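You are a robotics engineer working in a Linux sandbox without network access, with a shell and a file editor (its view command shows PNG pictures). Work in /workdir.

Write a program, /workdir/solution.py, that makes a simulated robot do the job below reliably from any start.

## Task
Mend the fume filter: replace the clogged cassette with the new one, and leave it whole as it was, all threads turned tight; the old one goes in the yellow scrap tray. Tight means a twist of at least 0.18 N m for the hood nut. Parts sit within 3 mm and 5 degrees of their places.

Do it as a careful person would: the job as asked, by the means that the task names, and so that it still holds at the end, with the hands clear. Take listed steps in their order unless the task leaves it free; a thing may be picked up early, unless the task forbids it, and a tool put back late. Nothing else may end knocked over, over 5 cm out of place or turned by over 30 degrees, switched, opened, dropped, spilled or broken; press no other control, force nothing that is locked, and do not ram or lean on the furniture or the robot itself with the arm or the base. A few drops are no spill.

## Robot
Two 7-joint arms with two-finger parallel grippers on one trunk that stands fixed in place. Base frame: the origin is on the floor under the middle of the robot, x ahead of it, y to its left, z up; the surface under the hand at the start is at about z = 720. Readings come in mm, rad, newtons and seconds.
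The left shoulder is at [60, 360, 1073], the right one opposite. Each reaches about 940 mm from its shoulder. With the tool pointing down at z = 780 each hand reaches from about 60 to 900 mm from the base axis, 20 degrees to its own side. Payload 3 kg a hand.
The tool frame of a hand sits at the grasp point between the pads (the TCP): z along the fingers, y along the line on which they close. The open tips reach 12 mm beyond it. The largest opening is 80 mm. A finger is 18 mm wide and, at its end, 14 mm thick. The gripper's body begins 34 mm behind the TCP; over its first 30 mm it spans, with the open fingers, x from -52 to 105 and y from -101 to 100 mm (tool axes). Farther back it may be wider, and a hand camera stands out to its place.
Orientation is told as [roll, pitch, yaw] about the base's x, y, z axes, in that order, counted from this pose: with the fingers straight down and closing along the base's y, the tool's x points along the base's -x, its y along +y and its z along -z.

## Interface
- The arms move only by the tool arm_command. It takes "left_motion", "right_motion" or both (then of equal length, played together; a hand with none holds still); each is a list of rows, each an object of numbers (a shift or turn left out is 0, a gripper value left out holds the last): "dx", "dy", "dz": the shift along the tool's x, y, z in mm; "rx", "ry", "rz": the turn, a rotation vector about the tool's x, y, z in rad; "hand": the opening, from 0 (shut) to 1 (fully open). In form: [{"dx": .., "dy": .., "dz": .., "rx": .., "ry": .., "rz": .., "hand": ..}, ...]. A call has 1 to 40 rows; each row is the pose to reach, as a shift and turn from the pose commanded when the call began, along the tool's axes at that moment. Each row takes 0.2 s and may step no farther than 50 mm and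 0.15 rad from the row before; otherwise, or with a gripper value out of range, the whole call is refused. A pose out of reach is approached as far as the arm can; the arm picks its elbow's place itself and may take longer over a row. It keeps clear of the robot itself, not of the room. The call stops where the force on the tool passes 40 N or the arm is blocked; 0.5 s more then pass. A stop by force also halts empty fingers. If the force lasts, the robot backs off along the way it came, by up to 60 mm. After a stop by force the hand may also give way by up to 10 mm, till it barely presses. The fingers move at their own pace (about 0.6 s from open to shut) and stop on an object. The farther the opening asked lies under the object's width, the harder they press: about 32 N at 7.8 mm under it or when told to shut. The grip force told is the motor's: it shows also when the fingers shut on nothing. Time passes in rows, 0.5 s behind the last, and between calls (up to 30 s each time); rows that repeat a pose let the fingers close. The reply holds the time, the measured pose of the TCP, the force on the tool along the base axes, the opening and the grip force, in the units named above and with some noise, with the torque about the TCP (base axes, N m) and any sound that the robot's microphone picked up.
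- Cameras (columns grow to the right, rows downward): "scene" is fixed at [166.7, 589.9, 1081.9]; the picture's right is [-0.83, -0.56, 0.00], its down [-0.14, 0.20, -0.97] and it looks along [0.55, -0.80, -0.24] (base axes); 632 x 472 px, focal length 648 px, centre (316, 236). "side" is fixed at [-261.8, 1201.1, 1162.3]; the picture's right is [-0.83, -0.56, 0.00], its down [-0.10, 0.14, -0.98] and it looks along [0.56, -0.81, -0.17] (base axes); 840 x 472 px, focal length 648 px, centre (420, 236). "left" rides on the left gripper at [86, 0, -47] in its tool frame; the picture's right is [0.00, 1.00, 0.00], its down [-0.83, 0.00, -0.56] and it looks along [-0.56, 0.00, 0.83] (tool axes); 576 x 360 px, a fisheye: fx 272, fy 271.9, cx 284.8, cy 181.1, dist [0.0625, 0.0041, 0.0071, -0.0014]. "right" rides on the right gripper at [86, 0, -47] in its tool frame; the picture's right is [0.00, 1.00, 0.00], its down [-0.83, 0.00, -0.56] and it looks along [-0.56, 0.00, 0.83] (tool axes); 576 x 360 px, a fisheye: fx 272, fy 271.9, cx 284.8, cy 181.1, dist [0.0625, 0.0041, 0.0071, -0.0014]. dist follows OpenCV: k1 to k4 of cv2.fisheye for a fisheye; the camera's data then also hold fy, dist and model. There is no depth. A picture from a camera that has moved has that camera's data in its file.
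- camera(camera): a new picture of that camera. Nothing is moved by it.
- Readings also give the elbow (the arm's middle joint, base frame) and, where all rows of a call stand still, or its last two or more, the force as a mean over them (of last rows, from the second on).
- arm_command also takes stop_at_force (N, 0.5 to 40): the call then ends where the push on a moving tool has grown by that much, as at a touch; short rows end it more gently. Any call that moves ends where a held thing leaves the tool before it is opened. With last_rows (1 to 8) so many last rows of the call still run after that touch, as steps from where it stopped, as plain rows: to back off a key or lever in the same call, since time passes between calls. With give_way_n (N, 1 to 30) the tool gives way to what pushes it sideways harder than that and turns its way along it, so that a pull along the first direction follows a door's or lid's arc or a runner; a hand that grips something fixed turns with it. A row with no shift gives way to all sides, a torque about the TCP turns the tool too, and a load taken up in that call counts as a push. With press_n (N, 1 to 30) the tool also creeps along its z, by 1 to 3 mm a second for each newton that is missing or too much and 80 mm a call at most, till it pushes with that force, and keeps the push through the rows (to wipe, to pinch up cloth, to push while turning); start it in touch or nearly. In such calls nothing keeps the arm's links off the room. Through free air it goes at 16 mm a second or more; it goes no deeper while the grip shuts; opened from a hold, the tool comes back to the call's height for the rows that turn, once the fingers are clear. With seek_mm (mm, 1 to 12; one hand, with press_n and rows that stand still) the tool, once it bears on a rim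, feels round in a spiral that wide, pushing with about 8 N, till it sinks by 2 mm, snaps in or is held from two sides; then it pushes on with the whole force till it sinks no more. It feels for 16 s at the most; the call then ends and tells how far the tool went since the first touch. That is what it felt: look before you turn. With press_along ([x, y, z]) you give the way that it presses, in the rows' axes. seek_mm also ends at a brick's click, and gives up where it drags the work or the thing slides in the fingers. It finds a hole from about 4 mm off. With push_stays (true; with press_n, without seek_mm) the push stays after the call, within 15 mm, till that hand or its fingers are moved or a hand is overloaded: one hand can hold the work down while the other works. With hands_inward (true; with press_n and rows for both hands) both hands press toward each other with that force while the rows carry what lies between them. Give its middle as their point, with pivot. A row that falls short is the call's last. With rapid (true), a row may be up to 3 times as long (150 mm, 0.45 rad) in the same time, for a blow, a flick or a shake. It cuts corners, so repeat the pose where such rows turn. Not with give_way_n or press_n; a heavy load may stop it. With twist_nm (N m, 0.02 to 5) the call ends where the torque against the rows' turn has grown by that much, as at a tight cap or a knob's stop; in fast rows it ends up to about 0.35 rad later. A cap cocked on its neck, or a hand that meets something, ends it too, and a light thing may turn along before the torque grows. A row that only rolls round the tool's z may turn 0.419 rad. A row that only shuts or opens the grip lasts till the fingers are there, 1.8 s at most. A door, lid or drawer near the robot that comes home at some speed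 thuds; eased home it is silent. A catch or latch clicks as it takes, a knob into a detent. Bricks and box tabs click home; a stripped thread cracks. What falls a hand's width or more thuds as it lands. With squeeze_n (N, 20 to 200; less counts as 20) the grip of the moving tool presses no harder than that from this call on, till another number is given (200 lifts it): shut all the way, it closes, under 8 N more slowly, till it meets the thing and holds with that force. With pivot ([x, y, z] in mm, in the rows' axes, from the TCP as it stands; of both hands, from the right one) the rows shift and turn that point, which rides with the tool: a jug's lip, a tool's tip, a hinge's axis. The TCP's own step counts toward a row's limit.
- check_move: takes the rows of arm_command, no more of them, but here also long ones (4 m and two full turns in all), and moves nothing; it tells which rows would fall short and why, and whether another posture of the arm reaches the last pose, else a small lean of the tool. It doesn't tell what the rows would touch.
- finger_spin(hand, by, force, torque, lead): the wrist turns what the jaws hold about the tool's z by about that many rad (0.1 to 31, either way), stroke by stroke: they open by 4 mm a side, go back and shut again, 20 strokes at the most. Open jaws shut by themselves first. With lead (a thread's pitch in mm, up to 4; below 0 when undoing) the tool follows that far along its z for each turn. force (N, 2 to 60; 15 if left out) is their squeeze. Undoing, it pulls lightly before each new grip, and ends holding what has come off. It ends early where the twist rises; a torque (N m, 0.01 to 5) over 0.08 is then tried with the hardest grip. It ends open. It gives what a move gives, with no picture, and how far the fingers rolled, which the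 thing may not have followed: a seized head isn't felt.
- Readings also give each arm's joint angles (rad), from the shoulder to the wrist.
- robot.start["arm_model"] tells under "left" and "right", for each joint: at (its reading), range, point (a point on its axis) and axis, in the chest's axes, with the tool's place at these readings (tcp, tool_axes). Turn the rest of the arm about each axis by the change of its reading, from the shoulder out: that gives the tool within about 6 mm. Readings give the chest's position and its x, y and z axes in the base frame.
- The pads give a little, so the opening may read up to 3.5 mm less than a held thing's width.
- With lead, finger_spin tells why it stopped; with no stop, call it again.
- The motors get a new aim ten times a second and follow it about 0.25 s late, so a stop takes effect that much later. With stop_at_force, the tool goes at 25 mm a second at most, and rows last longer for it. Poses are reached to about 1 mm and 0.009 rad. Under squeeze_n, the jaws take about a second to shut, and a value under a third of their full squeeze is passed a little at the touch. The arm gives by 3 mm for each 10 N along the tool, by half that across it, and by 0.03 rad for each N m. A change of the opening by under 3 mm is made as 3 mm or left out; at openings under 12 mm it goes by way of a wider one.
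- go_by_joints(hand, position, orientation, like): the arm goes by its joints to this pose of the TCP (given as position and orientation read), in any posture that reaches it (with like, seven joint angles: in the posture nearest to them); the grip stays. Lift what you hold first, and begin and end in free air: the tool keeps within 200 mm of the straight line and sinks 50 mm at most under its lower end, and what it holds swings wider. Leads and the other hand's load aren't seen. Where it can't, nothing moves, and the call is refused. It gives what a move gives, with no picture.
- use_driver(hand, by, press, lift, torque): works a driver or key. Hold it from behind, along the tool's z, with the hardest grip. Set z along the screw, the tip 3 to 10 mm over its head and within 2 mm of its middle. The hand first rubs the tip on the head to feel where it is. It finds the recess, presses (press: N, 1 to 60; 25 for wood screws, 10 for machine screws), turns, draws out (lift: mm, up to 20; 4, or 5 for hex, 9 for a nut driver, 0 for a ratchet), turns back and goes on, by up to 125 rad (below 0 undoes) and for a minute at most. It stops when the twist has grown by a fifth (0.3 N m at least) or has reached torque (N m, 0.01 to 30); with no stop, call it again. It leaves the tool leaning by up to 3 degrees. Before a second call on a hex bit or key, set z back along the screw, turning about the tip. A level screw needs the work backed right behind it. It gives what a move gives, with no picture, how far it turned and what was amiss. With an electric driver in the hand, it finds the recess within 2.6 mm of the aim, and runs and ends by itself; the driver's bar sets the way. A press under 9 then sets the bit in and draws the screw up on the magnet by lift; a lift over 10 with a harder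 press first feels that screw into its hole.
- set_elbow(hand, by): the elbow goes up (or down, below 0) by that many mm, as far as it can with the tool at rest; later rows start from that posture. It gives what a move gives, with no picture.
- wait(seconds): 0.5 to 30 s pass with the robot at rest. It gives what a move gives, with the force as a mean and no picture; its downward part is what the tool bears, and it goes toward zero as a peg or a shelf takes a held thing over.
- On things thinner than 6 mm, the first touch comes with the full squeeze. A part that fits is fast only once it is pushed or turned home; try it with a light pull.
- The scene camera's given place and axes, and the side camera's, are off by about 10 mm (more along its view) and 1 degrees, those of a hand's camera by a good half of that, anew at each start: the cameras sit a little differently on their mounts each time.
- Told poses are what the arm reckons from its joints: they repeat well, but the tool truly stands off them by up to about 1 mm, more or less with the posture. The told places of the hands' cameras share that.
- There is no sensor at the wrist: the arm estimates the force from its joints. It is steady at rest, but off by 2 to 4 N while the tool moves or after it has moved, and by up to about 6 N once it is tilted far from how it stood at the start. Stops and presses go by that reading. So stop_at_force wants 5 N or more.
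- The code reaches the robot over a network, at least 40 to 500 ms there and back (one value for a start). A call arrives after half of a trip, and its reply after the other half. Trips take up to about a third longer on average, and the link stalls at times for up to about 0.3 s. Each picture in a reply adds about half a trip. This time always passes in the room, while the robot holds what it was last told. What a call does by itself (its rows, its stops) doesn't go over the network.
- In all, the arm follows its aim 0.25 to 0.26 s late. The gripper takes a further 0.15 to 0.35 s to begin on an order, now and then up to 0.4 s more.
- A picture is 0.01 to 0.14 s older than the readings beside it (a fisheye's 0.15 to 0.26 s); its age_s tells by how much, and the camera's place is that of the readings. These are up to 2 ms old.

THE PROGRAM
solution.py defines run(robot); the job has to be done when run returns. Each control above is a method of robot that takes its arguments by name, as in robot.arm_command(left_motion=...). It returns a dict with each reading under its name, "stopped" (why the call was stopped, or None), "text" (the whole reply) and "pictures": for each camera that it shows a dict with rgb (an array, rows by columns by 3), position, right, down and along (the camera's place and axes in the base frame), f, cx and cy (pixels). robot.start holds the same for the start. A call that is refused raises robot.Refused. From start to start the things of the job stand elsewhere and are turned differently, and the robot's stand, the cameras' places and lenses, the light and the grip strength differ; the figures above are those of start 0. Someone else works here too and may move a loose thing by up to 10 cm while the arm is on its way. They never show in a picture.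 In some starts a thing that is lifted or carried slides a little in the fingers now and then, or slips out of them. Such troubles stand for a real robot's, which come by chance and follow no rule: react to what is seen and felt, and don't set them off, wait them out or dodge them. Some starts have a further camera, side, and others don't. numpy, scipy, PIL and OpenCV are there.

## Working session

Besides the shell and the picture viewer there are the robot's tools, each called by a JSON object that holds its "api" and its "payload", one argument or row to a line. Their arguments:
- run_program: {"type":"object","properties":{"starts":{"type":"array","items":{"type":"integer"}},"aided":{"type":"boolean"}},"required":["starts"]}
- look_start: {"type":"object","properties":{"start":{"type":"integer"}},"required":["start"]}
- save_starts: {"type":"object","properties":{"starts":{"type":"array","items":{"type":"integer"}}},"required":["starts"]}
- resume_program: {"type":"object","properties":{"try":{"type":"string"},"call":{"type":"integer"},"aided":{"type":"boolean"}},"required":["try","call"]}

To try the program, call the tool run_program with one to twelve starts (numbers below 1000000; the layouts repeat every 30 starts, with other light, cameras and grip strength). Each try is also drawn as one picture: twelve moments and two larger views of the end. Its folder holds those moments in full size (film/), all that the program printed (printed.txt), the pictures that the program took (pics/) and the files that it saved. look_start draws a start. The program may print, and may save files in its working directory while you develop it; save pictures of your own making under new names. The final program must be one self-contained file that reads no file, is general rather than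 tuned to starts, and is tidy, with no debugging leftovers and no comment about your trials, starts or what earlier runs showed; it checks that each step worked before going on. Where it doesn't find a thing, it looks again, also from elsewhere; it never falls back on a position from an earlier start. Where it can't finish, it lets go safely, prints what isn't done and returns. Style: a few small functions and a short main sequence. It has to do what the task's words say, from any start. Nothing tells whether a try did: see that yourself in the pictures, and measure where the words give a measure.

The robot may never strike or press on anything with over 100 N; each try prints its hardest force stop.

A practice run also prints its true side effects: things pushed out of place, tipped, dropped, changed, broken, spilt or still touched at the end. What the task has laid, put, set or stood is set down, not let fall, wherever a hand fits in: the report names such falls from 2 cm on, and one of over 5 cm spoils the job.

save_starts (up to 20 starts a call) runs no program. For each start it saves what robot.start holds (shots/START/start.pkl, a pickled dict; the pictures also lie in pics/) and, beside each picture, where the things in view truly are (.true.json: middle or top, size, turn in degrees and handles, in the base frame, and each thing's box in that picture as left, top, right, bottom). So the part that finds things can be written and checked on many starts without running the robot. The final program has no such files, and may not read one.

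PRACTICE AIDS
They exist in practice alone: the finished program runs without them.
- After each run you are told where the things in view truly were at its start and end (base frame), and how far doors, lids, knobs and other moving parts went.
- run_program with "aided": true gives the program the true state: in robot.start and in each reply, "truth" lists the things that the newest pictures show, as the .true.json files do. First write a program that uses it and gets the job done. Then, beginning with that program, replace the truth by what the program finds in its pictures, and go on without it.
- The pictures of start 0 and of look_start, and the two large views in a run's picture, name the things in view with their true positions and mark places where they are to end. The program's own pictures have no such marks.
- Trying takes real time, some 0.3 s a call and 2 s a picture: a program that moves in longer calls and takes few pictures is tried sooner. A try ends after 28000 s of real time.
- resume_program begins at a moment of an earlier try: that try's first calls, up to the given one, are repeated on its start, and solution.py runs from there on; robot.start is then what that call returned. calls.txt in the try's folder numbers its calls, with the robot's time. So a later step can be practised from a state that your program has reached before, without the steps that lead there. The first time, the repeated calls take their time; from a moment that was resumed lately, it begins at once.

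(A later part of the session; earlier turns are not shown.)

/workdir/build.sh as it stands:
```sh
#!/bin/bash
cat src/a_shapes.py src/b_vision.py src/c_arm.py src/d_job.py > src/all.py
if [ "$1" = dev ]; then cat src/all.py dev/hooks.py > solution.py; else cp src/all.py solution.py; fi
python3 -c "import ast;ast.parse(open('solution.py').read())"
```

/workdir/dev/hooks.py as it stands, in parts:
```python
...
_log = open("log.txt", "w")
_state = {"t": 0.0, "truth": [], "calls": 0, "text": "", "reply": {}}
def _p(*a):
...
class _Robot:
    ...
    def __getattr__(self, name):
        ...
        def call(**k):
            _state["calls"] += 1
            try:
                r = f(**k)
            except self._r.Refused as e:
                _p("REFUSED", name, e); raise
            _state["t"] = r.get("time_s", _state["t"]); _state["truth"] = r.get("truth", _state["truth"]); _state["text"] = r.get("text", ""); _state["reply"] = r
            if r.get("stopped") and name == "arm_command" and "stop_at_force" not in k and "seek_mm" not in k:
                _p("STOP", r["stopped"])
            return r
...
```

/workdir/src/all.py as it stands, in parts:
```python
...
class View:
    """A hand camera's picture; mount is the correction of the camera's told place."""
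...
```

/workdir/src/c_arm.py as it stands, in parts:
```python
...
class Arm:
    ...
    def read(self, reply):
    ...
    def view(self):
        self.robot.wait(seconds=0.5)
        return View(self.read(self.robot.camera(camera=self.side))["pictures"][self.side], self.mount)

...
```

{"api": "run_program", "payload": {
  "starts": [0,3,21,6],
  "aided": true
}}

```text
start 0: the program crashed; ended at 1 s after 2 calls; force stops 0; side effects: none; picture: runs/012_start0/film.png
truly, at the start (base frame, mm): carbon cassette middle [725.0, -30.0, 780.0], turned -90.0 degrees; new cassette middle [634.0, 123.0, 730.0], turned -175.0 degrees; fleece cassette middle [725.0, -30.0, 820.0], turned -90.0 degrees; inlet hood middle [725.0, -30.0, 847.0], turned -90.0 degrees; hood nut middle [725.0, 36.0, 845.0], turned -90.0 degrees; hood nut middle [725.0, -96.0, 845.0], turned -90.0 degrees; clogged cassette middle [725.0, -30.0, 800.0], turned -90.0 degrees; yellow scrap tray top [700.0, -266.0, 724.0], turned -88.0 degrees; whale rib middle [625.0, 394.0, 770.0], turned -90.0 degrees; whale rib middle [624.0, 358.0, 750.0], turned -90.0 degrees; whale rib middle [625.0, 430.0, 757.0], turned -90.0 degrees; yellow scrap tray middle [700.0, -266.0, 732.0], turned -88.0 degrees; rib comb middle [625.0, 430.0, 729.0], turned -90.0 degrees; whale rib middle [625.0, 466.0, 743.0], turned -90.0 degrees; leaflet middle [911.0, 250.0, 853.0], turned 90.0 degrees; whale rib middle [625.0, 502.0, 766.0], turned -90.0 degrees
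truly, at the end (base frame, mm): carbon cassette middle [725.0, -30.0, 780.0], turned -90.0 degrees; new cassette middle [634.0, 123.0, 730.0], turned -175.0 degrees; fleece cassette middle [725.0, -30.0, 820.0], turned -90.0 degrees; inlet hood middle [725.0, -30.0, 847.0], turned -90.0 degrees; hood nut middle [725.0, 36.0, 845.0], turned -90.0 degrees; hood nut middle [725.0, -96.0, 845.0], turned -90.0 degrees; clogged cassette middle [725.0, -30.0, 800.0], turned -90.0 degrees; yellow scrap tray top [700.0, -266.0, 724.0], turned -88.0 degrees; whale rib middle [625.0, 394.0, 770.0], turned -90.0 degrees; whale rib middle [624.0, 358.0, 750.0], turned -90.0 degrees; whale rib middle [625.0, 430.0, 757.0], turned -90.0 degrees; yellow scrap tray middle [700.0, -266.0, 732.0], turned -88.0 degrees; rib comb middle [625.0, 430.0, 729.0], turned -90.0 degrees; whale rib middle [625.0, 466.0, 743.0], turned -90.0 degrees; leaflet middle [911.0, 250.0, 853.0], turned 90.0 degrees; whale rib middle [625.0, 502.0, 766.0], turned -90.0 degrees
Traceback (most recent call last):
  File "solution.py", line 841, in run
    _run(_Robot(robot))
    ~~~~^^^^^^^^^^^^^^^
  File "solution.py", line 764, in run
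    bench.survey()
    ~~~~~~~~~~~~^^
  File "solution.py", line 477, in survey
    nuts = self.find(self.arms[1], BOTH_NUTS, [raised(self.filter, 133)], 450)
  File "solution.py", line 443, in find
    found = detect(arm.view(), kind, places, span, taken)
                   ~~~~~~~~^^
  File "solution.py", line 312, in view
    return View(self.read(self.robot.camera(camera=self.side))["pictures"][self.side], self.mount)
                ~~~~~~~~~^^^^^^^^^^^^^^^^^^^^^^^^^^^^^^^^^^^^^
  File "solution.py", line 295, in read
    self.pose = pose(*reply[f"{self.side}_position"])
                      ~~~~~^^^^^^^^^^^^^^^^^^^^^^^^^
KeyError: 'right_position'

During handling of the above exception, another exception occurred:

Traceback (most recent call last):
  File "solution.py", line 843, in run
    _p("END last goal", _pose(_state["goal"]))
                              ~~~~~~^^^^^^^^
KeyError: 'goal'

start 3: the program crashed; ended at 1 s after 2 calls; force stops 0; side effects: none; picture: runs/012_start3/film.png
truly, at the start (base frame, mm): carbon cassette middle [775.0, 120.0, 780.0], turned -90.0 degrees; new cassette middle [715.0, 264.0, 730.0], turned -6.0 degrees; fleece cassette middle [775.0, 120.0, 820.0], turned -90.0 degrees; inlet hood middle [775.0, 120.0, 847.0], turned -90.0 degrees; hood nut middle [775.0, 186.0, 845.0], turned -90.0 degrees; hood nut middle [775.0, 54.0, 845.0], turned -90.0 degrees; clogged cassette middle [775.0, 120.0, 800.0], turned -90.0 degrees; yellow scrap tray top [725.0, -113.0, 724.0], turned -87.0 degrees; whale rib middle [674.0, 508.0, 750.0], turned -90.0 degrees; whale rib middle [675.0, 544.0, 770.0], turned -90.0 degrees; yellow scrap tray middle [725.0, -113.0, 732.0], turned -87.0 degrees; whale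 rib middle [675.0, 580.0, 757.0], turned -90.0 degrees; rib comb middle [675.0, 580.0, 729.0], turned -90.0 degrees; whale rib middle [675.0, 616.0, 743.0], turned -90.0 degrees; whale rib middle [675.0, 652.0, 766.0], turned -90.0 degrees
truly, at the end (base frame, mm): carbon cassette middle [775.0, 120.0, 780.0], turned -90.0 degrees; new cassette middle [715.0, 264.0, 730.0], turned -6.0 degrees; fleece cassette middle [775.0, 120.0, 820.0], turned -90.0 degrees; inlet hood middle [775.0, 120.0, 847.0], turned -90.0 degrees; hood nut middle [775.0, 186.0, 845.0], turned -90.0 degrees; hood nut middle [775.0, 54.0, 845.0], turned -90.0 degrees; clogged cassette middle [775.0, 120.0, 800.0], turned -90.0 degrees; yellow scrap tray top [725.0, -113.0, 724.0], turned -87.0 degrees; whale rib middle [674.0, 508.0, 750.0], turned -90.0 degrees; whale rib middle [675.0, 544.0, 770.0], turned -90.0 degrees; yellow scrap tray middle [725.0, -113.0, 732.0], turned -87.0 degrees; whale rib middle [675.0, 580.0, 757.0], turned -90.0 degrees; rib comb middle [675.0, 580.0, 729.0], turned -90.0 degrees; whale rib middle [675.0, 616.0, 743.0], turned -90.0 degrees; whale rib middle [675.0, 652.0, 766.0], turned -90.0 degrees
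Traceback (most recent call last):
  File "solution.py", line 841, in run
    _run(_Robot(robot))
    ~~~~^^^^^^^^^^^^^^^
  File "solution.py", line 764, in run
    bench.survey()
    ~~~~~~~~~~~~^^
  File "solution.py", line 477, in survey
    nuts = self.find(self.arms[1], BOTH_NUTS, [raised(self.filter, 133)], 450)
  File "solution.py", line 443, in find
    found = detect(arm.view(), kind, places, span, taken)
                   ~~~~~~~~^^
  File "solution.py", line 312, in view
    return View(self.read(self.robot.camera(camera=self.side))["pictures"][self.side], self.mount)
                ~~~~~~~~~^^^^^^^^^^^^^^^^^^^^^^^^^^^^^^^^^^^^^
  File "solution.py", line 295, in read
    self.pose = pose(*reply[f"{self.side}_position"])
                      ~~~~~^^^^^^^^^^^^^^^^^^^^^^^^^
KeyError: 'right_position'

During handling of the above exception, another exception occurred:

Traceback (most recent call last):
  File "solution.py", line 843, in run
    _p("END last goal", _pose(_state["goal"]))
                              ~~~~~~^^^^^^^^
KeyError: 'goal'

start 21: the program crashed; ended at 1 s after 2 calls; force stops 0; side effects: none; picture: runs/012_start21/film.png
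truly, at the start (base frame, mm): carbon cassette middle [825.0, 170.0, 780.0], turned -90.0 degrees; new cassette middle [811.0, 479.0, 730.0], turned -87.0 degrees; fleece cassette middle [825.0, 170.0, 820.0], turned -90.0 degrees; inlet hood middle [825.0, 170.0, 847.0], turned -90.0 degrees; hood nut middle [825.0, 236.0, 845.0], turned -90.0 degrees; hood nut middle [825.0, 104.0, 845.0], turned -90.0 degrees; clogged cassette middle [825.0, 170.0, 800.0], turned -90.0 degrees; yellow scrap tray top [723.0, -83.0, 724.0], turned -102.0 degrees; yellow scrap tray middle [723.0, -83.0, 732.0], turned -102.0 degrees; vacuum former sheet frame middle [755.0, -530.0, 1023.0], slid to 190.0 (shut 0.0, open 190.0); leaflet middle [1009.0, 5.0, 853.0], turned -90.0 degrees
truly, at the end (base frame, mm): carbon cassette middle [825.0, 170.0, 780.0], turned -90.0 degrees; new cassette middle [811.0, 479.0, 730.0], turned -87.0 degrees; fleece cassette middle [825.0, 170.0, 820.0], turned -90.0 degrees; inlet hood middle [825.0, 170.0, 847.0], turned -90.0 degrees; hood nut middle [825.0, 236.0, 845.0], turned -90.0 degrees; hood nut middle [825.0, 104.0, 845.0], turned -90.0 degrees; clogged cassette middle [825.0, 170.0, 800.0], turned -90.0 degrees; yellow scrap tray top [723.0, -83.0, 724.0], turned -102.0 degrees; yellow scrap tray middle [723.0, -83.0, 732.0], turned -102.0 degrees; vacuum former sheet frame middle [755.0, -530.0, 1023.0], slid to 190.0 (shut 0.0, open 190.0); leaflet middle [1009.0, 5.0, 853.0], turned -90.0 degrees
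truly, parts that move: vacuum former sheet frame slides from 0 (shut) to 190 (open) mm: 190 at the start, 190 to 190 on the way, 190 at the end
Traceback (most recent call last):
  File "solution.py", line 841, in run
    _run(_Robot(robot))
    ~~~~^^^^^^^^^^^^^^^
  File "solution.py", line 764, in run
    bench.survey()
    ~~~~~~~~~~~~^^
  File "solution.py", line 477, in survey
    nuts = self.find(self.arms[1], BOTH_NUTS, [raised(self.filter, 133)], 450)
  File "solution.py", line 443, in find
    found = detect(arm.view(), kind, places, span, taken)
                   ~~~~~~~~^^
  File "solution.py", line 312, in view
    return View(self.read(self.robot.camera(camera=self.side))["pictures"][self.side], self.mount)
                ~~~~~~~~~^^^^^^^^^^^^^^^^^^^^^^^^^^^^^^^^^^^^^
  File "solution.py", line 295, in read
    self.pose = pose(*reply[f"{self.side}_position"])
                      ~~~~~^^^^^^^^^^^^^^^^^^^^^^^^^
KeyError: 'right_position'

During handling of the above exception, another exception occurred:

Traceback (most recent call last):
  File "solution.py", line 843, in run
    _p("END last goal", _pose(_state["goal"]))
                              ~~~~~~^^^^^^^^
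KeyError: 'goal'

start 6: the program crashed; ended at 1 s after 2 calls; force stops 0; side effects: none; picture: runs/012_start6/film.png
truly, at the start (base frame, mm): carbon cassette middle [725.0, 120.0, 780.0], turned -90.0 degrees; new cassette middle [636.0, 427.0, 730.0], turned 8.0 degrees; fleece cassette middle [725.0, 120.0, 820.0], turned -90.0 degrees; inlet hood middle [725.0, 120.0, 847.0], turned -90.0 degrees; hood nut middle [725.0, 186.0, 845.0], turned -90.0 degrees; hood nut middle [725.0, 54.0, 845.0], turned -90.0 degrees; clogged cassette middle [725.0, 120.0, 800.0], turned -90.0 degrees; yellow scrap tray top [675.0, -84.0, 724.0], turned -114.0 degrees; yellow scrap tray middle [675.0, -84.0, 732.0], turned -114.0 degrees; vacuum former sheet frame middle [655.0, -580.0, 1023.0], slid to 190.0 (shut 0.0, open 190.0); leaflet middle [914.0, -38.0, 853.0], turned -89.0 degrees; whale rib middle [624.0, 508.0, 750.0], turned -90.0 degrees
truly, at the end (base frame, mm): carbon cassette middle [725.0, 120.0, 780.0], turned -90.0 degrees; new cassette middle [636.0, 427.0, 730.0], turned 8.0 degrees; fleece cassette middle [725.0, 120.0, 820.0], turned -90.0 degrees; inlet hood middle [725.0, 120.0, 847.0], turned -90.0 degrees; hood nut middle [725.0, 186.0, 845.0], turned -90.0 degrees; hood nut middle [725.0, 54.0, 845.0], turned -90.0 degrees; clogged cassette middle [725.0, 120.0, 800.0], turned -90.0 degrees; yellow scrap tray top [675.0, -84.0, 724.0], turned -114.0 degrees; yellow scrap tray middle [675.0, -84.0, 732.0], turned -114.0 degrees; vacuum former sheet frame middle [655.0, -580.0, 1023.0], slid to 190.0 (shut 0.0, open 190.0); leaflet middle [914.0, -38.0, 853.0], turned -89.0 degrees; whale rib middle [624.0, 508.0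, 750.0], turned -90.0 degrees
truly, parts that move: vacuum former sheet frame slides from 0 (shut) to 190 (open) mm: 190 at the start, 190 to 190 on the way, 190 at the end
Traceback (most recent call last):
  File "solution.py", line 841, in run
    _run(_Robot(robot))
    ~~~~^^^^^^^^^^^^^^^
  File "solution.py", line 764, in run
    bench.survey()
    ~~~~~~~~~~~~^^
  File "solution.py", line 477, in survey
    nuts = self.find(self.arms[1], BOTH_NUTS, [raised(self.filter, 133)], 450)
  File "solution.py", line 443, in find
    found = detect(arm.view(), kind, places, span, taken)
                   ~~~~~~~~^^
  File "solution.py", line 312, in view
    return View(self.read(self.robot.camera(camera=self.side))["pictures"][self.side], self.mount)
                ~~~~~~~~~^^^^^^^^^^^^^^^^^^^^^^^^^^^^^^^^^^^^^
  File "solution.py", line 295, in read
    self.pose = pose(*reply[f"{self.side}_position"])
                      ~~~~~^^^^^^^^^^^^^^^^^^^^^^^^^
KeyError: 'right_position'

During handling of the above exception, another exception occurred:

Traceback (most recent call last):
  File "solution.py", line 843, in run
    _p("END last goal", _pose(_state["goal"]))
                              ~~~~~~^^^^^^^^
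KeyError: 'goal'
```

```bash
cd /workdir && python3 - <<'EOF'
p='src/c_arm.py'; s=open(p).read()
s=s.replace('''        self.robot.wait(seconds=0.5)
        return View(self.read(self.robot.camera(camera=self.side))["pictures"][self.side], self.mount)''','''        self.read(self.robot.wait(seconds=0.5))
        return View(self.robot.camera(camera=self.side)["pictures"][self.side], self.mount)''')
open(p,'w').write(s)
p='dev/hooks.py'; s=open(p).read()
s=s.replace('"reply": {}}','"reply": {}, "goal": np.eye(4)}').replace('_state["reply"] = r','_state["reply"] = r if "left_position" in r else _state["reply"]')
open(p,'w').write(s)
EOF
./build.sh dev
```

```text
(no output)
```

{"api": "run_program", "payload": {
  "starts": [0,3],
  "aided": true
}}

```text
start 0: the program ran to its end; ended at 388 s after 123 calls; force stops 0; side effects: ff worn is still touched; ff nut0 is still touched; picture: runs/013_start0/film.png
truly, at the start (base frame, mm): carbon cassette middle [725.0, -30.0, 780.0], turned -90.0 degrees; new cassette middle [634.0, 123.0, 730.0], turned -175.0 degrees; fleece cassette middle [725.0, -30.0, 820.0], turned -90.0 degrees; inlet hood middle [725.0, -30.0, 847.0], turned -90.0 degrees; hood nut middle [725.0, 36.0, 845.0], turned -90.0 degrees; hood nut middle [725.0, -96.0, 845.0], turned -90.0 degrees; clogged cassette middle [725.0, -30.0, 800.0], turned -90.0 degrees; yellow scrap tray top [700.0, -266.0, 724.0], turned -88.0 degrees; whale rib middle [625.0, 394.0, 770.0], turned -90.0 degrees; whale rib middle [624.0, 358.0, 750.0], turned -90.0 degrees; whale rib middle [625.0, 430.0, 757.0], turned -90.0 degrees; yellow scrap tray middle [700.0, -266.0, 732.0], turned -88.0 degrees; rib comb middle [625.0, 430.0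, 729.0], turned -90.0 degrees; whale rib middle [625.0, 466.0, 743.0], turned -90.0 degrees; leaflet middle [911.0, 250.0, 853.0], turned 90.0 degrees; whale rib middle [625.0, 502.0, 766.0], turned -90.0 degrees
truly, at the end (base frame, mm): carbon cassette middle [725.0, -30.0, 780.0], turned -90.0 degrees; new cassette middle [634.0, 123.0, 730.0], turned -175.0 degrees; fleece cassette middle [725.0, -30.0, 820.0], turned -90.0 degrees; inlet hood middle [725.0, -30.0, 847.0], turned -90.0 degrees; hood nut middle [647.0, -18.0, 728.0], turned -30.0 degrees; hood nut middle [725.0, -96.0, 845.0], turned -90.0 degrees; clogged cassette middle [725.0, -30.0, 800.0], turned -90.0 degrees; yellow scrap tray top [700.0, -266.0, 724.0], turned -88.0 degrees; yellow scrap tray middle [700.0, -266.0, 732.0], turned -88.0 degrees; leaflet middle [907.0, -186.0, 853.0], turned -90.0 degrees; whale rib middle [624.0, 358.0, 750.0], turned -90.0 degrees; leaflet middle [911.0, 250.0, 853.0], turned 90.0 degrees; dot lamp middle [1049.0, -20.0, 748.0], turned 90.0 degrees; digit tube middle [1049.0, -70.0, 759.0], turned 105.0 degrees; whale rib middle [625.0, 394.0, 770.0], turned -90.0 degrees; digit tube middle [1049.0, -120.0, 759.0], turned 100.0 degrees
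Trying again: something lies where the hood nut was to go.
Trying again: something lies where the hood nut was to go.
Trying again: something lies where the hood nut was to go.
Trying again: something lies where the hood nut was to go.
Trying again: something lies where the hood nut was to go.
Trying again: something lies where the hood nut was to go.
Trying again: something lies where the hood nut was to go.
Trying again: something lies where the hood nut was to go.
Trying again: something lies where the hood nut was to go.
Trying again: something lies where the hood nut was to go.
Stopped: no try with the hood nut worked. Not done: park hood nut, park hood nut, park inlet hood, park fleece cassette, scrap clogged cassette, refit new cassette, refit fleece cassette, refit inlet hood, refit hood nut, refit hood nut, check_tight hood nut, check_tight hood nut
The left hand is not clear: something lies where the hood nut was to go.

start 3: the program ran to its end; ended at 4968 s after 530 calls; force stops 1, the hardest at 50 N; side effects: none; picture: runs/013_start3/film.png
truly, at the start (base frame, mm): carbon cassette middle [775.0, 120.0, 780.0], turned -90.0 degrees; new cassette middle [715.0, 264.0, 730.0], turned -6.0 degrees; fleece cassette middle [775.0, 120.0, 820.0], turned -90.0 degrees; inlet hood middle [775.0, 120.0, 847.0], turned -90.0 degrees; hood nut middle [775.0, 186.0, 845.0], turned -90.0 degrees; hood nut middle [775.0, 54.0, 845.0], turned -90.0 degrees; clogged cassette middle [775.0, 120.0, 800.0], turned -90.0 degrees; yellow scrap tray top [725.0, -113.0, 724.0], turned -87.0 degrees; whale rib middle [674.0, 508.0, 750.0], turned -90.0 degrees; whale rib middle [675.0, 544.0, 770.0], turned -90.0 degrees; yellow scrap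 tray middle [725.0, -113.0, 732.0], turned -87.0 degrees; whale rib middle [675.0, 580.0, 757.0], turned -90.0 degrees; rib comb middle [675.0, 580.0, 729.0], turned -90.0 degrees; whale rib middle [675.0, 616.0, 743.0], turned -90.0 degrees; whale rib middle [675.0, 652.0, 766.0], turned -90.0 degrees
truly, at the end (base frame, mm): carbon cassette middle [775.0, 121.0, 780.0], turned -90.0 degrees; new cassette middle [776.0, 119.0, 800.0], turned -90.0 degrees; fleece cassette middle [775.0, 119.0, 820.0], turned -90.0 degrees; inlet hood middle [775.0, 121.0, 847.0], turned -90.0 degrees; hood nut middle [674.0, 140.0, 727.0], turned -31.0 degrees; hood nut middle [852.0, 20.0, 727.0], turned 49.0 degrees; clogged cassette middle [727.0, -112.0, 734.0], turned 93.0 degrees; yellow scrap tray top [726.0, -113.0, 724.0], turned -87.0 degrees; vacuum former sheet frame middle [705.0, -580.0, 1023.0], slid to 190.0 (shut 0.0, open 190.0)
truly, parts that move: vacuum former sheet frame slides from 0 (shut) to 190 (open) mm: 190 at the start, 190 to 190 on the way, 190 at the end
Trying again: a hood nut is stuck above the hood.
Trying again: a hood nut is stuck above the hood.
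Trying again: a hood nut is stuck above the hood.
Trying again: a hood nut has not caught its thread.
Trying again: a hood nut is stuck above the hood.
Trying again: a hood nut is stuck above the hood.
Trying again: a hood nut is stuck above the hood.
Trying again: a hood nut is stuck above the hood.
Trying again: a hood nut is stuck above the hood.
Trying again: the hood nut slipped out of the fingers.
Stopped: no try with the hood nut worked. Not done: refit hood nut, refit hood nut, check_tight hood nut, check_tight hood nut
```

```bash
cd /workdir; ls runs/013_start0 | head -20; head -60 runs/013_start0/log.txt | cut -c1-220
```

```text
calls.txt
film
film.png
log.txt
pics
printed.txt
solution.py
   1.1 #2    search z 853 span 450 -> 0.43
  32.3 #21 mount 11 [-1.07 2.22 2.87 -0.23 0.38 -0.20] filter [725.3 -32.6 720.0][0.0 0.0 89.9]
  34.1 #23    search z 745 span 450 -> 0.77
  34.1 #23   locate scrap tray [699.4 -268.4 745.0][0.0 0.0 91.6] est-true [-0.6 -2.4 0.5] dyaw -0.4 tilt 0
  68.3 #42 mount 10 [-0.48 -5.32 3.20 -0.72 0.39 -0.18] filter [724.9 -30.9 720.0][0.0 0.0 90.1]
  70.1 #44    search z 810 span 450 -> 0.20
  70.1 #44    search z 740 span 450 -> 0.76
  70.1 #44    search z 866 span 450 -> 0.21
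  70.1 #44   locate new cassette [633.4 121.6 740.0][0.0 0.0 5.5] est-true [-0.6 -1.4 0.0] dyaw 0.5 tilt 0
  70.1 #44 ===== park hood nut
  70.1 #44 carry left grip [0.0 0.0 0.0][0.0 0.0 -150.0] goal [620.3 -12.4 735.0][0.0 0.0 149.9] ease 10.0 g
  84.2 #48    search z 861 span 130 -> 0.71
  84.2 #48    search z 853 span 130 -> 0.70
  84.2 #48    search z 735 span 130 -> 0.28
  84.2 #48   locate hood nut [721.2 41.5 861.0][0.0 0.0 89.9] est-true [-3.8 5.5 8.5] dyaw -0.1 tilt 0
  87.9 #50   lower False off [-0.1 0.4 0.5] F[-1.6 -0.3 -0.3] M[-0.01 -0.20 0.19] w 49.0 
 153.8 #52   spin -31 rolled -15.184  [724.4 34.7 863.9] F[0.0 0.6 0.1] M[-0.09 -0.15 0.02] w 38.6 [([725.0, 36.0, 848.0], 60.0)]
 228.6 #53   spin -31 rolled -15.708  [724.6 35.5 866.0] F[0.0 0.8 -0.1] M[-0.09 -0.07 -0.01] w 38.6 [([725.0, 36.0, 850.0], -119.0)]
 273.3 #54   spin -31 rolled -9.25 it has come off its thread and is still held [724.3 35.6 872.6] F[0.5 0.4 -1.3] M[0.02 0.13 0.03] w 24.6 [([725.0, 36.0, 856.0], 51.0)]
 274.6 #55   taken F[0.7 0.3 -0.4] M[-0.14 0.02 0.10] w 24.6 est-true [0.2 -0.4 9.0] dyaw -0.1 tilt 0
 280.4 #59    refine 0.46 [-15.4 1.2 11.2 -0.0 -0.0 -0.0]
 282.1 #60   hold_over slide 19.1 hold [-15.4 1.2 11.2][0.0 0.0 150.0] est-true [-15.6 0.6 20.2] dyaw -0.2 tilt 0
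 283.8 #61   lower True off [0.7 0.2 30.1] F[1.0 0.4 -0.6] M[-0.01 0.06 0.09] w 24.6 est-true [-16.0 0.8 19.6] dyaw -0.2 tilt 0
 283.8 #61 !! Mishap something lies where the hood nut was to go in set_down
 283.8 #61 --- recover hood nut
 291.1 #65    refine 0.40 [-5.9 0.6 4.8 -0.0 0.0 -0.0]
 292.5 #66   hold_over slide 7.6 hold [-21.3 1.8 16.0][0.0 0.0 150.0] est-true [-21.2 1.4 25.2] dyaw 0.3 tilt 0
 293.9 #67   lower True off [0.1 -0.0 34.9] F[-0.3 0.9 -1.1] M[-0.12 -0.16 0.04] w 24.6 est-true [-21.6 1.5 24.4] dyaw 0.3 tilt 0
 293.9 #67 !! Mishap something lies where the hood nut was to go in set_down
 293.9 #67 --- recover hood nut
 301.2 #71    refine 0.37 [1.4 0.4 0.0 0.0 0.0 -0.0]
 302.9 #72   hold_over slide 1.4 hold [-19.9 2.2 16.0][0.0 0.0 150.0] est-true [-20.7 2.2 25.1] dyaw -0.2 tilt 1
 304.2 #73   lower True off [0.2 -0.6 35.0] F[0.4 0.2 0.6] M[-0.11 -0.06 0.10] w 24.6 est-true [-20.6 2.0 24.3] dyaw -0.2 tilt 0
 304.2 #73 !! Mishap something lies where the hood nut was to go in set_down
 304.2 #73 --- recover hood nut
 311.5 #77    refine 0.38 [2.4 0.2 -0.8 -0.0 -0.0 0.0]
 313.0 #78   hold_over slide 2.6 hold [-17.5 2.3 15.2][0.0 0.0 150.0] est-true [-17.7 2.4 23.9] dyaw -0.2 tilt 0
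 314.4 #79   lower True off [0.1 -0.3 34.0] F[-0.9 0.7 1.0] M[0.09 -0.15 0.09] w 24.6 est-true [-17.6 1.4 23.3] dyaw -0.2 tilt 0
 314.4 #79 !! Mishap something lies where the hood nut was to go in set_down
 314.4 #79 --- recover hood nut
 321.7 #83    refine 0.38 [-7.5 0.9 -2.3 0.0 -0.0 -0.0]
 323.1 #84   hold_over slide 7.9 hold [-24.9 3.3 12.9][0.0 0.0 150.0] est-true [-25.0 2.4 21.6] dyaw -0.2 tilt 0
 324.6 #85   lower True off [-0.6 -0.6 32.6] F[-3.0 0.4 2.6] M[-0.13 -0.16 0.16] w 24.6 est-true [-25.3 3.0 22.0] dyaw -0.1 tilt 0
 324.6 #85 !! Mishap something lies where the hood nut was to go in set_down
 324.6 #85 --- recover hood nut
 331.9 #89    refine 0.42 [5.2 -0.3 1.0 0.0 0.0 0.0]
 333.3 #90   hold_over slide 5.3 hold [-19.7 3.0 14.0][0.0 0.0 150.0] est-true [-20.3 2.7 22.5] dyaw -0.1 tilt 1
 334.9 #91   lower True off [1.0 0.3 33.0] F[0.0 2.3 0.4] M[-0.36 -0.05 0.05] w 24.6 est-true [-19.7 2.9 22.5] dyaw -0.1 tilt 1
 334.9 #91 !! Mishap something lies where the hood nut was to go in set_down
 334.9 #91 --- recover hood nut
 342.2 #95    refine 0.38 [1.4 -0.4 1.2 0.0 0.0 0.0]
 343.6 #96   hold_over slide 1.9 hold [-18.3 2.6 15.2][0.0 0.0 150.0] est-true [-18.9 2.2 23.6] dyaw -0.1 tilt 0
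 344.9 #97   lower True off [-0.5 -0.3 34.0] F[1.0 0.1 0.5] M[-0.03 0.03 0.21] w 24.6 est-true [-18.2 2.3 23.5] dyaw -0.1 tilt 0
 344.9 #97 !! Mishap something lies where the hood nut was to go in set_down
 344.9 #97 --- recover hood nut
 352.2 #101    refine 0.37 [-4.2 -0.9 2.3 0.0 -0.0 -0.0]
 353.8 #102   hold_over slide 4.9 hold [-22.5 1.7 17.4][0.0 0.0 150.0] est-true [-23.0 1.0 26.1] dyaw 0.0 tilt 0
 355.2 #103   lower True off [0.1 -1.1 36.1] F[0.4 0.4 -0.2] M[-0.14 0.09 0.00] w 24.6 est-true [-22.6 1.6 25.7] dyaw -0.1 tilt 0
 355.2 #103 !! Mishap something lies where the hood nut was to go in set_down
 355.2 #103 --- recover hood nut
```

```bash
cd /workdir && head -175 runs/013_start3/log.txt | cut -c1-200
```

```text
   1.1 #2    search z 853 span 450 -> 0.57
  32.8 #21 mount 11 [-0.13 -4.42 -6.36 0.11 0.30 -0.07] filter [773.9 119.6 720.0][0.0 0.0 90.0]
  34.7 #23    search z 745 span 450 -> 0.80
  34.7 #23   locate scrap tray [724.1 -112.6 745.0][0.0 0.0 93.2] est-true [-0.9 0.4 0.5] dyaw 0.2 tilt 0
  46.2 #25   go short [764.1 99.6 920.0][0.0 0.0 45.0] [762.5 100.6 918.0][0.1 0.1 45.1]
  69.8 #42 mount 12 [1.79 -2.72 5.68 -0.23 0.30 -0.11] filter [774.5 118.3 720.0][0.0 0.0 89.8]
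  71.6 #44    search z 810 span 450 -> 0.18
  71.6 #44    search z 740 span 450 -> 0.82
  71.6 #44    search z 866 span 450 -> 0.20
  71.6 #44   locate new cassette [715.2 262.5 740.0][0.0 0.0 174.1] est-true [0.2 -1.5 0.0] dyaw 0.1 tilt 0
  71.6 #44 ===== park hood nut
  71.6 #44 carry left grip [0.0 0.0 0.0][0.0 0.0 -150.0] goal [669.6 138.6 735.0][0.0 0.0 149.8] ease 10.0 g
  85.7 #48    search z 861 span 130 -> 0.84
  85.7 #48    search z 853 span 130 -> 0.86
  85.7 #48    search z 735 span 130 -> 0.30
  85.7 #48   locate hood nut [774.4 184.3 853.0][0.0 0.0 89.8] est-true [-0.6 -1.7 0.5] dyaw -0.2 tilt 0
  89.3 #50   lower False off [0.3 -0.5 -0.2] F[0.5 -1.2 0.8] M[0.16 0.25 0.24] w 49.1 
 156.2 #52   spin -31 rolled -15.359  [774.9 184.9 854.7] F[0.8 -2.2 -0.2] M[0.27 0.19 0.11] w 39.2 [([775.0, 186.0, 848.0], 71.0)]
 231.2 #53   spin -31 rolled -15.708  [774.5 185.9 858.1] F[0.2 -3.5 1.1] M[0.22 0.08 0.07] w 38.9 [([775.0, 186.0, 850.0], -109.0)]
 276.7 #54   spin -31 rolled -9.425 it has come off its thread and is still held [774.5 184.3 863.8] F[-1.1 -2.8 0.9] M[0.31 -0.01 -0.02] w 25.1 [([775.0, 185.0, 856.0], 71.0)]
 278.1 #55   taken F[-1.2 -3.1 0.3] M[0.22 -0.02 -0.07] w 25.1 est-true [-0.3 -1.0 -0.5] dyaw 1.0 tilt 2
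 284.8 #59    refine 0.56 [-2.7 -0.4 2.1 0.0 0.0 0.0]
 286.2 #60   hold_over slide 3.4 hold [-2.7 -0.4 2.1][0.0 0.0 150.0] est-true [-3.8 -0.9 2.6] dyaw 0.7 tilt 2
 289.2 #61   lower True off [0.3 0.2 12.4] F[0.6 -3.2 0.7] M[0.35 0.20 0.08] w 25.1 est-true [-4.2 -1.2 1.9] dyaw 0.7 tilt 2
 293.0 #65    search z 861 span 130 -> 0.00
 293.0 #65    search z 853 span 130 -> 0.00
 293.0 #65    search z 735 span 130 -> 0.84
 293.0 #65   locate hood nut [673.3 138.1 735.0][0.0 0.0 149.7] est-true [-0.7 -1.9 0.5] dyaw 0.7 tilt 0
 293.0 #65 ===== park hood nut
 293.0 #65 carry left grip [0.0 0.0 0.0][0.0 0.0 -150.0] goal [629.7 188.8 735.0][0.0 0.0 -0.2] ease 10.0 g
 301.1 #70    search z 861 span 130 -> 0.83
 301.1 #70    search z 853 span 130 -> 0.86
 301.1 #70    search z 735 span 130 -> 0.30
 301.1 #70   locate hood nut [774.2 52.4 853.0][0.0 0.0 89.8] est-true [-0.8 -1.6 0.5] dyaw -0.2 tilt 0
 304.6 #72   lower False off [-0.3 0.8 -0.9] F[0.3 -2.1 0.1] M[0.26 0.10 0.10] w 49.1 
 371.6 #74   spin -31 rolled -15.01  [774.6 53.0 854.6] F[-0.4 -2.3 0.3] M[0.35 0.12 0.01] w 39.2 [([775.0, 54.0, 848.0], 50.0)]
 448.4 #75   spin -31 rolled -15.708  [774.6 53.2 856.9] F[0.0 -2.2 -0.1] M[0.22 -0.01 0.11] w 39.2 [([775.0, 54.0, 850.0], -129.0)]
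 493.9 #76   spin -31 rolled -9.425 it has come off its thread and is still held [774.6 53.7 863.0] F[-0.2 -2.3 0.5] M[0.20 0.09 0.06] w 25.1 [([775.0, 54.0, 857.0], 51.0)]
 495.4 #77   taken F[-1.1 -1.9 0.1] M[0.03 -0.10 0.01] w 25.1 est-true [-0.2 -0.7 -1.0] dyaw -0.2 tilt 1
 506.4 #82    refine 0.57 [0.4 0.4 1.5 0.0 0.0 0.0]
 507.8 #83   hold_over slide 1.6 hold [0.4 0.4 1.5][0.0 0.0 150.0] est-true [-0.5 -1.0 0.4] dyaw -0.4 tilt 1
 510.9 #84   lower True off [1.0 -0.3 10.5] F[-1.7 -2.4 -0.9] M[0.29 -0.03 0.09] w 25.1 est-true [-0.3 -0.5 -0.0] dyaw 0.1 tilt 1
 514.9 #88    search z 735 span 130 -> 0.49
 514.9 #88   locate hood nut [629.5 189.2 735.0][0.0 0.0 0.1] est-true [-0.5 -0.8 0.5] dyaw 0.1 tilt 0
 514.9 #88 ===== park inlet hood
 514.9 #88 carry left grip [0.0 0.0 15.0][0.0 0.0 180.0] goal [618.8 -131.2 728.0][0.0 0.0 89.8] ease 10.0 g
 522.3 #93    search z 728 span 130 -> 0.27
 522.3 #93    search z 854 span 130 -> 0.39
 522.3 #93    search z 838 span 130 -> 0.66
 522.3 #93   locate inlet hood [774.4 119.0 838.0][0.0 0.0 89.9] est-true [-0.6 -1.0 0.0] dyaw -0.1 tilt 0
 527.8 #95   lower False off [-0.2 -0.6 -0.7] F[-1.6 -1.0 -0.1] M[0.11 -0.16 0.01] w 59.2 
 531.6 #97   taken F[0.8 -3.0 -2.6] M[0.21 0.15 -0.04] w 35.2 est-true [0.3 -1.8 -0.7] dyaw 0.2 tilt 0
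 537.6 #101    refine 0.46 [-0.4 -0.1 -1.6 0.0 2.5 0.5]
 539.2 #102   hold_over slide 4.6 hold [-0.4 -0.1 -16.6][-0.0 -2.5 -179.5] est-true [-0.8 -0.8 -2.0] dyaw -0.1 tilt 2
 542.1 #103   lower True off [1.0 0.1 11.3] F[-0.4 -2.8 1.5] M[0.36 0.05 0.10] w 35.2 est-true [-0.2 -1.1 -2.7] dyaw 0.9 tilt 3
 546.1 #107    search z 728 span 130 -> 0.83
 546.1 #107   locate inlet hood [618.6 -131.4 728.0][0.0 0.0 89.3] est-true [-1.4 -0.4 0.0] dyaw 0.3 tilt 0
 546.1 #107 ===== park fleece cassette
 546.1 #107 carry left grip [4.0 -0.0 -1.0][0.0 0.0 180.0] goal [720.2 368.5 740.0][0.0 0.0 179.8] ease 10.0 g
 554.6 #113    search z 866 span 130 -> 0.08
 554.6 #113    search z 740 span 130 -> 0.10
 554.6 #113    search z 830 span 130 -> 0.63
 554.6 #113   locate fleece cassette [774.1 118.8 830.0][0.0 0.0 90.0] est-true [-0.9 -1.2 0.0] dyaw -0.0 tilt 0
 559.4 #115   lower False off [-0.3 0.1 0.6] F[0.8 -2.4 1.5] M[0.32 0.14 0.12] w 80.1 
 563.5 #117   taken F[0.6 -4.4 0.9] M[0.51 0.28 -0.08] w 55.2 est-true [-0.4 -1.1 0.9] dyaw -0.2 tilt 0
 569.7 #121    refine 0.60 [-0.6 -1.2 -0.6 -0.0 -0.1 0.2]
 571.3 #122   hold_over slide 1.7 hold [3.4 -1.2 0.4][0.0 0.1 -179.8] est-true [-0.9 -1.9 0.1] dyaw -0.1 tilt 0
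 574.4 #123   lower True off [1.1 -0.1 9.9] F[1.1 -3.2 1.7] M[0.39 0.12 -0.05] w 55.2 est-true [-0.7 -1.6 -0.1] dyaw -0.2 tilt 0
 578.5 #127    search z 740 span 130 -> 0.76
 578.5 #127   locate fleece cassette [721.3 368.6 740.0][0.0 0.0 179.7] est-true [-0.7 -1.4 0.0] dyaw -0.3 tilt 0
 578.5 #127 ===== scrap clogged cassette
 589.0 #132    search z 745 span 130 -> 0.87
 589.0 #132   locate scrap tray [724.2 -113.1 745.0][0.0 0.0 93.2] est-true [-0.8 -0.1 0.5] dyaw 0.2 tilt 0
 589.0 #132 carry left grip [4.0 -0.0 -1.0][0.0 0.0 180.0] goal [649.3 48.7 740.0][0.0 0.0 179.8] ease 10.0 g
 601.1 #138    search z 810 span 130 -> 0.74
 601.1 #138    search z 740 span 130 -> 0.27
 601.1 #138    search z 866 span 130 -> 0.11
 601.1 #138   locate clogged cassette [774.5 118.5 810.0][0.0 0.0 89.9] est-true [-0.5 -1.5 0.0] dyaw -0.1 tilt 0
 606.5 #140   lower False off [0.1 0.2 0.0] F[-1.9 -1.1 0.2] M[0.05 -0.08 0.26] w 80.1 
 611.1 #142   taken F[-0.4 -1.7 -1.0] M[0.19 0.06 0.12] w 55.2 est-true [-0.5 -1.1 0.2] dyaw -0.1 tilt 0
 617.3 #146    refine 0.67 [-0.8 -1.0 0.4 0.0 -0.0 -0.0]
 618.8 #147   hold_over slide 1.4 hold [3.2 -1.0 1.4][-0.0 0.0 180.0] est-true [-1.1 -1.7 -0.2] dyaw -0.3 tilt 1
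 621.8 #148   lower True off [0.9 0.8 10.4] F[-1.1 -1.9 1.3] M[0.28 -0.06 0.13] w 55.2 est-true [-0.8 -1.5 0.4] dyaw -0.3 tilt 0
 625.8 #152    search z 740 span 130 -> 0.88
 625.8 #152   locate clogged cassette [649.6 49.3 740.0][0.0 0.0 179.8] est-true [-0.4 -1.7 0.0] dyaw -0.2 tilt 0
 625.8 #152 carry right grip [4.0 -0.0 -1.0][0.0 0.0 180.0] goal [724.2 -113.1 744.0][0.0 0.0 -86.8] ease 10.0 g
 641.3 #159    search z 740 span 130 -> 0.88
 641.3 #159   locate clogged cassette [649.6 50.4 740.0][0.0 0.0 179.8] est-true [-0.4 -0.6 0.0] dyaw -0.2 tilt 0
 645.7 #161   lower False off [0.3 -0.2 0.3] F[0.4 -0.3 -0.2] M[0.07 -0.09 0.06] w 80.1 
 651.6 #163   taken F[0.4 0.0 -0.5] M[0.06 -0.07 -0.08] w 55.2 est-true [-0.3 0.4 0.9] dyaw -0.4 tilt 0
 657.9 #167    refine 0.71 [-0.2 1.3 -0.4 0.0 0.5 0.2]
 659.4 #168   hold_over slide 2.0 hold [3.8 1.3 0.6][-0.0 -0.5 -179.8] est-true [-0.9 0.0 -0.4] dyaw 0.1 tilt 0
 662.6 #169   lower True off [0.7 1.2 9.9] F[0.1 1.5 1.2] M[-0.16 -0.04 0.04] w 55.2 est-true [-1.1 0.1 -0.1] dyaw 0.2 tilt 0
 666.6 #173    search z 744 span 130 -> 0.88
 666.6 #173    search z 740 span 130 -> 0.67
 666.6 #173   locate clogged cassette [726.3 -112.0 744.0][0.0 0.0 -86.7] est-true [-0.7 0.0 0.0] dyaw 0.3 tilt 0
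 669.5 #175    search z 745 span 130 -> 0.75
 669.5 #175   locate scrap tray [724.9 -113.6 745.0][0.0 0.0 93.3] est-true [-1.1 -0.6 0.5] dyaw 0.3 tilt 0
 669.5 #175 ===== refit new cassette
 669.5 #175 carry left grip [4.0 -0.0 -1.0][0.0 0.0 180.0] goal [774.5 118.3 810.0][0.0 0.0 89.8] ease 3.0 g
 684.4 #182    search z 740 span 130 -> 0.89
 684.4 #182   locate new cassette [715.0 262.2 740.0][0.0 0.0 174.1] est-true [0.0 -1.8 0.0] dyaw 0.1 tilt 0
 688.6 #184   lower False off [-0.3 -0.2 0.4] F[-1.1 -2.3 0.0] M[0.28 -0.06 0.18] w 80.1 
 694.6 #186   taken F[-1.1 -2.3 -0.5] M[0.30 -0.06 0.02] w 55.2 est-true [-0.6 -0.1 0.3] dyaw -0.1 tilt 0
 699.8 #190    refine 0.64 [1.0 -0.6 0.0 0.0 0.3 0.0]
 701.4 #191   hold_over slide 1.5 hold [5.0 -0.6 1.0][-0.0 -0.3 -180.0] est-true [-1.0 -0.6 0.3] dyaw -0.5 tilt 0
 709.3 #193   lower False off [0.3 -0.1 3.4] F[-2.2 -0.8 4.4] M[0.55 0.15 0.20] w 55.2 est-true [-1.2 -0.8 0.3] dyaw 0.0 tilt 0
 712.8 #195   go short [775.3 123.3 874.2][0.0 0.1 -89.9] [775.3 123.8 871.6][0.2 -0.4 -90.0]
 713.9 #197    refine 0.70 [-0.0 -0.4 0.7 -0.0 -0.2 0.2]
 713.9 #197 ===== refit fleece cassette
 713.9 #197 carry left grip [4.0 -0.0 -1.0][0.0 0.0 180.0] goal [774.5 118.3 830.0][0.0 0.0 89.8] ease 10.0 g
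 723.7 #203    search z 740 span 130 -> 0.74
 723.7 #203   locate fleece cassette [721.4 368.7 740.0][0.0 0.0 179.8] est-true [-0.6 -1.3 0.0] dyaw -0.2 tilt 0
 727.8 #205   lower False off [0.4 -0.2 0.2] F[-0.1 -1.0 -0.9] M[0.12 0.04 0.13] w 80.1 
 733.7 #207   taken F[-0.3 -3.8 -0.3] M[0.37 -0.01 -0.11] w 55.2 est-true [-0.1 -0.1 -0.1] dyaw -0.2 tilt 0
 739.2 #211    refine 0.62 [0.5 -0.6 -0.4 0.0 0.4 -0.2]
 740.7 #212   hold_over slide 1.3 hold [4.5 -0.6 0.6][0.0 -0.4 179.8] est-true [-1.0 -0.7 -0.4] dyaw -0.3 tilt 0
 742.7 #213   lower True off [0.7 -0.2 37.2] F[-2.0 -1.3 1.0] M[0.07 -0.08 0.15] w 55.2 est-true [-0.8 -0.9 0.3] dyaw -0.0 tilt 1
 747.6 #214   seek stopped in row 2 (left hand): it sank and bears again, or is held from two sides; the commanded pose is now the measured one [775.7 123.6 829.1][-0.1 0.3 -90.1] [-0.2, 0.5, -33.6] F
 751.8 #218    refine 0.57 [0.8 -0.8 0.4 -0.2 -0.0 0.0]
 751.8 #218 ===== refit inlet hood
 751.8 #218 carry left grip [0.0 0.0 15.0][0.0 0.0 180.0] goal [774.5 118.3 838.0][0.0 0.0 89.8] ease 10.0 g
 759.5 #224    search z 728 span 130 -> 0.87
 759.5 #224   locate inlet hood [618.7 -131.4 728.0][0.0 0.0 89.4] est-true [-1.3 -0.4 0.0] dyaw 0.4 tilt 0
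 764.0 #226   lower False off [-0.1 0.1 -0.3] F[-0.7 -2.2 -0.3] M[0.32 0.02 0.14] w 58.3 
 769.8 #228   taken F[0.1 -2.7 -0.1] M[0.24 -0.02 0.09] w 35.2 est-true [-0.4 -1.2 -0.5] dyaw -0.6 tilt 0
 774.9 #232    refine 0.43 [-0.1 -0.6 -1.0 -0.0 1.8 0.1]
 776.5 #233   hold_over slide 3.3 hold [-0.1 -0.6 -16.0][-0.0 -1.8 -179.9] est-true [-0.5 -1.4 -1.8] dyaw -0.3 tilt 2
 779.7 #234   lower False off [-0.1 -0.1 2.8] F[-0.8 -1.7 5.4] M[0.50 0.31 0.31] w 35.2 est-true [-0.6 -1.7 -1.2] dyaw -0.2 tilt 1
 783.2 #236   go short [774.9 119.0 918.6][0.0 -1.1 -90.3] [775.0 119.6 915.7][0.2 -1.5 -90.3]
 784.3 #238    refine 0.61 [0.9 0.1 0.3 -0.4 0.8 0.3]
 784.3 #238 ===== refit hood nut
 784.3 #238 carry left grip [0.0 0.0 0.0][0.0 0.0 -30.0] goal [774.3 52.3 853.0][0.0 0.0 -30.2] ease 10.0 g
 791.5 #243    search z 735 span 130 -> 0.80
 791.5 #243   locate hood nut [629.9 189.2 735.0][0.0 0.0 0.1] est-true [-0.1 -0.8 0.5] dyaw 0.1 tilt 0
 794.9 #245   lower False off [-0.3 0.4 -0.6] F[0.0 -3.3 0.1] M[0.40 -0.02 0.12] w 49.1 
 800.6 #247   taken F[0.8 -2.0 -0.6] M[0.34 0.18 -0.05] w 25.1 est-true [-0.6 -0.6 -0.8] dyaw 0.3 tilt 0
 805.1 #251    refine 0.59 [0.3 -0.9 1.1 -0.0 0.0 -0.0]
 806.5 #252   hold_over slide 1.4 hold [0.3 -0.9 1.1][0.0 0.0 30.0] est-true [-1.2 -1.0 0.3] dyaw -0.1 tilt 0
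 808.3 #253   lower True off [0.2 -0.4 9.4] F[0.4 -0.7 0.9] M[0.03 -0.05 0.22] w 25.1 est-true [-0.5 -2.1 0.9] dyaw -0.1 tilt 0
 821.8 #254   seek stopped in row 2 (left hand): it sank and bears again, or is held from two sides; the commanded pose is now the measured one [775.1 53.0 858.1][-0.6 0.2 -60.2] [0.0, 0.5, -0.1] F[-2
 825.8 #255   move {'press_n': 5} False [774.2 53.2 857.7][-0.2 -0.6 -174.9] F[-6.6 0.4 4.1] M[0.22 -0.16 0.07] w 25.1
 827.6 #256   move {'stop_at_force': 6} True [774.2 53.2 857.7][-0.2 -0.7 -174.8] F[-5.1 0.0 -0.3] M[0.15 -0.24 0.09] w 25.1
 891.9 #257   spin 31 rolled 16.581  [774.2 53.4 855.7] F[-0.2 -2.1 -1.7] M[0.39 0.08 0.08] w 38.9 [([775.0, 54.0, 848.0], 165.0)]
 954.7 #258   spin 31 rolled 15.708  [774.7 53.1 853.0] F[1.6 -1.3 1.0] M[0.12 0.16 0.08] w 39.2 [([775.0, 54.0, 846.0], -16.0)]
 999.3 #259   spin 31 rolled 4.206 the twist at the wrist rose to the torque asked for [774.9 53.3 852.9] F[0.8 -2.8 -1.7] M[0.32 0.13 0.03] w 38.9 [([775.0, 54.0, 845.0], 86.0)]
1073.2 #260   spin 31 rolled 6.632  [774.5 53.5 857.5] F[-0.1 -1.2 -1.1] M[-0.01 0.05 0.05] w 39.6 [([775.0, 54.0, 845.0], 72.0)]
1138.2 #261   spin 31 rolled 7.261 it turns too hard, or the strokes slip, at about 0.36 N m [774.7 53.0 861.7] F[1.1 -1.5 -1.3] M[0.20 0.20 0.01] w 39.8 [([775.0, 54.0, 845.0], 68.0)]
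1162.5 #262   spin 31 rolled 0.454 the grip shut on nothing [774.2 53.0 865.2] F[1.0 -1.8 -1.0] M[0.14 0.41 0.10] w 0.0 [([775.0, 54.0, 845.0], 69.0)]
1164.7 #263   spin 31 rolled 0.0 the jaws are shut, and hold nothing [774.2 53.0 865.3] F[1.0 -1.7 -1.0] M[0.15 0.39 0.09] w 0.0 [([775.0, 54.0, 845.0], 70.0)]
1164.7 #263 !! Mishap a hood nut is stuck above the hood in tighten
1164.7 #263 --- recover hood nut
1168.5 #267    search z 861 span 130 -> 0.76
1168.5 #267    search z 853 span 130 -> 0.86
1168.5 #267    search z 735 span 130 -> 0.35
1168.5 #267   locate hood nut [774.3 52.5 853.0][0.0 0.0 -30.2] est-true [-0.7 -1.5 0.5] dyaw 79.8 tilt 0
1168.5 #267 carry left grip [0.0 0.0 0.0][0.0 0.0 -30.0] goal [774.3 52.3 853.0][0.0 0.0 -30.2] ease 10.0 g
1173.5 #271    search z 861 span 130 -> 0.84
1173.5 #271    search z 853 span 130 -> 0.87
1173.5 #271    search z 735 span 130 -> 0.27
1173.5 #271   locate hood nut [774.4 52.3 853.0][0.0 0.0 -30.2] est-true [-0.6 -1.7 0.5] dyaw 79.8 tilt 0
1176.9 #273   lower False off [0.1 -0.2 0.6] F[-0.7 -0.5 -0.1] M[0.03 0.02 0.21] w 49.1 
1250.2 #275   spin -31 rolled -15.202  [774.7 52.9 855.6] F[-0.3 -1.2 -0.7] M[0.05 0.09 0.11] w 40.0 [([775.0, 54.0, 847.0], -180.0)]
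1325.4 #276   spin -31 rolled -15.533  [774.8 53.9 858.1] F[-0.7 -0.6 -0.5] M[0.16 0.05 -0.05] w 38.9 [([775.0, 54.0, 850.0], -8.0)]
1370.7 #277   spin -31 rolled -9.425 it has come off its thread and is still held [775.0 53.5 864.5] F[-0.5 -0.9 -1.1] M[0.13 -0.08 -0.09] w 25.1 [([775.0, 54.0, 857.0], 172.0)]
1372.2 #278   taken F[-0.5 -3.2 -0.4] M[0.37 0.10 -0.14] w 24.9 est-true [-0.1 -0.3 0.1] dyaw -59.3 tilt 1
1379.0 #282    refine 0.59 [-1.1 -1.0 0.9 -0.0 0.0 -0.0]
1380.4 #283   hold_over slide 1.7 hold [-1.1 -1.0 0.9][0.0 0.0 30.0] est-true [-1.9 -0.0 1.0] dyaw -59.3 tilt 0
1382.2 #284   lower True off [0.9 -0.2 12.9] F[0.3 -0.7 -2.2] M[-0.04 0.01 0.19] w 24.9 est-true [-1.8 0.2 1.4] dyaw -59.3 tilt 0
1386.1 #285   seek stopped in row 2 (left hand): it sank and bears again, or is held from two sides; the commanded pose is now the measured one [775.6 52.1 859.5][0.0 0.0 -60.1] [0.0, -0.2, -1.9] F[-0
1390.2 #286   move {'press_n': 5} False [773.4 53.1 859.1][-0.1 -0.2 -174.6] F[-9.9 2.8 6.1] M[0.55 0.08 0.01] w 24.9
1391.9 #287   move {'stop_at_force': 6} True [773.4 53.1 859.1][-0.3 -0.4 -174.6] F[-3.9 -0.2 1.2] M[0.33 0.05 -0.02] w 24.9
1454.2 #288   spin 31 rolled 16.581  [774.8 53.2 856.5] F[-0.2 -1.7 0.3] M[0.20 -0.02 0.11] w 38.9 [([775.0, 54.0, 848.0], 46.0)]
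1518.0 #289   spin 31 rolled 15.708  [774.8 52.9 854.4] F[-0.7 -2.4 -0.8] M[0.30 -0.06 0.03] w 38.9 [([775.0, 54.0, 846.0], -136.0)]
1562.8 #290   spin 31 rolled 3.648 the twist at the wrist rose to the torque asked for [775.0 53.1 853.2] F[0.9 -1.2 0.5] M[0.02 0.11 0.04] w 38.9 [([775.0, 54.0, 845.0], -22.0)]
```

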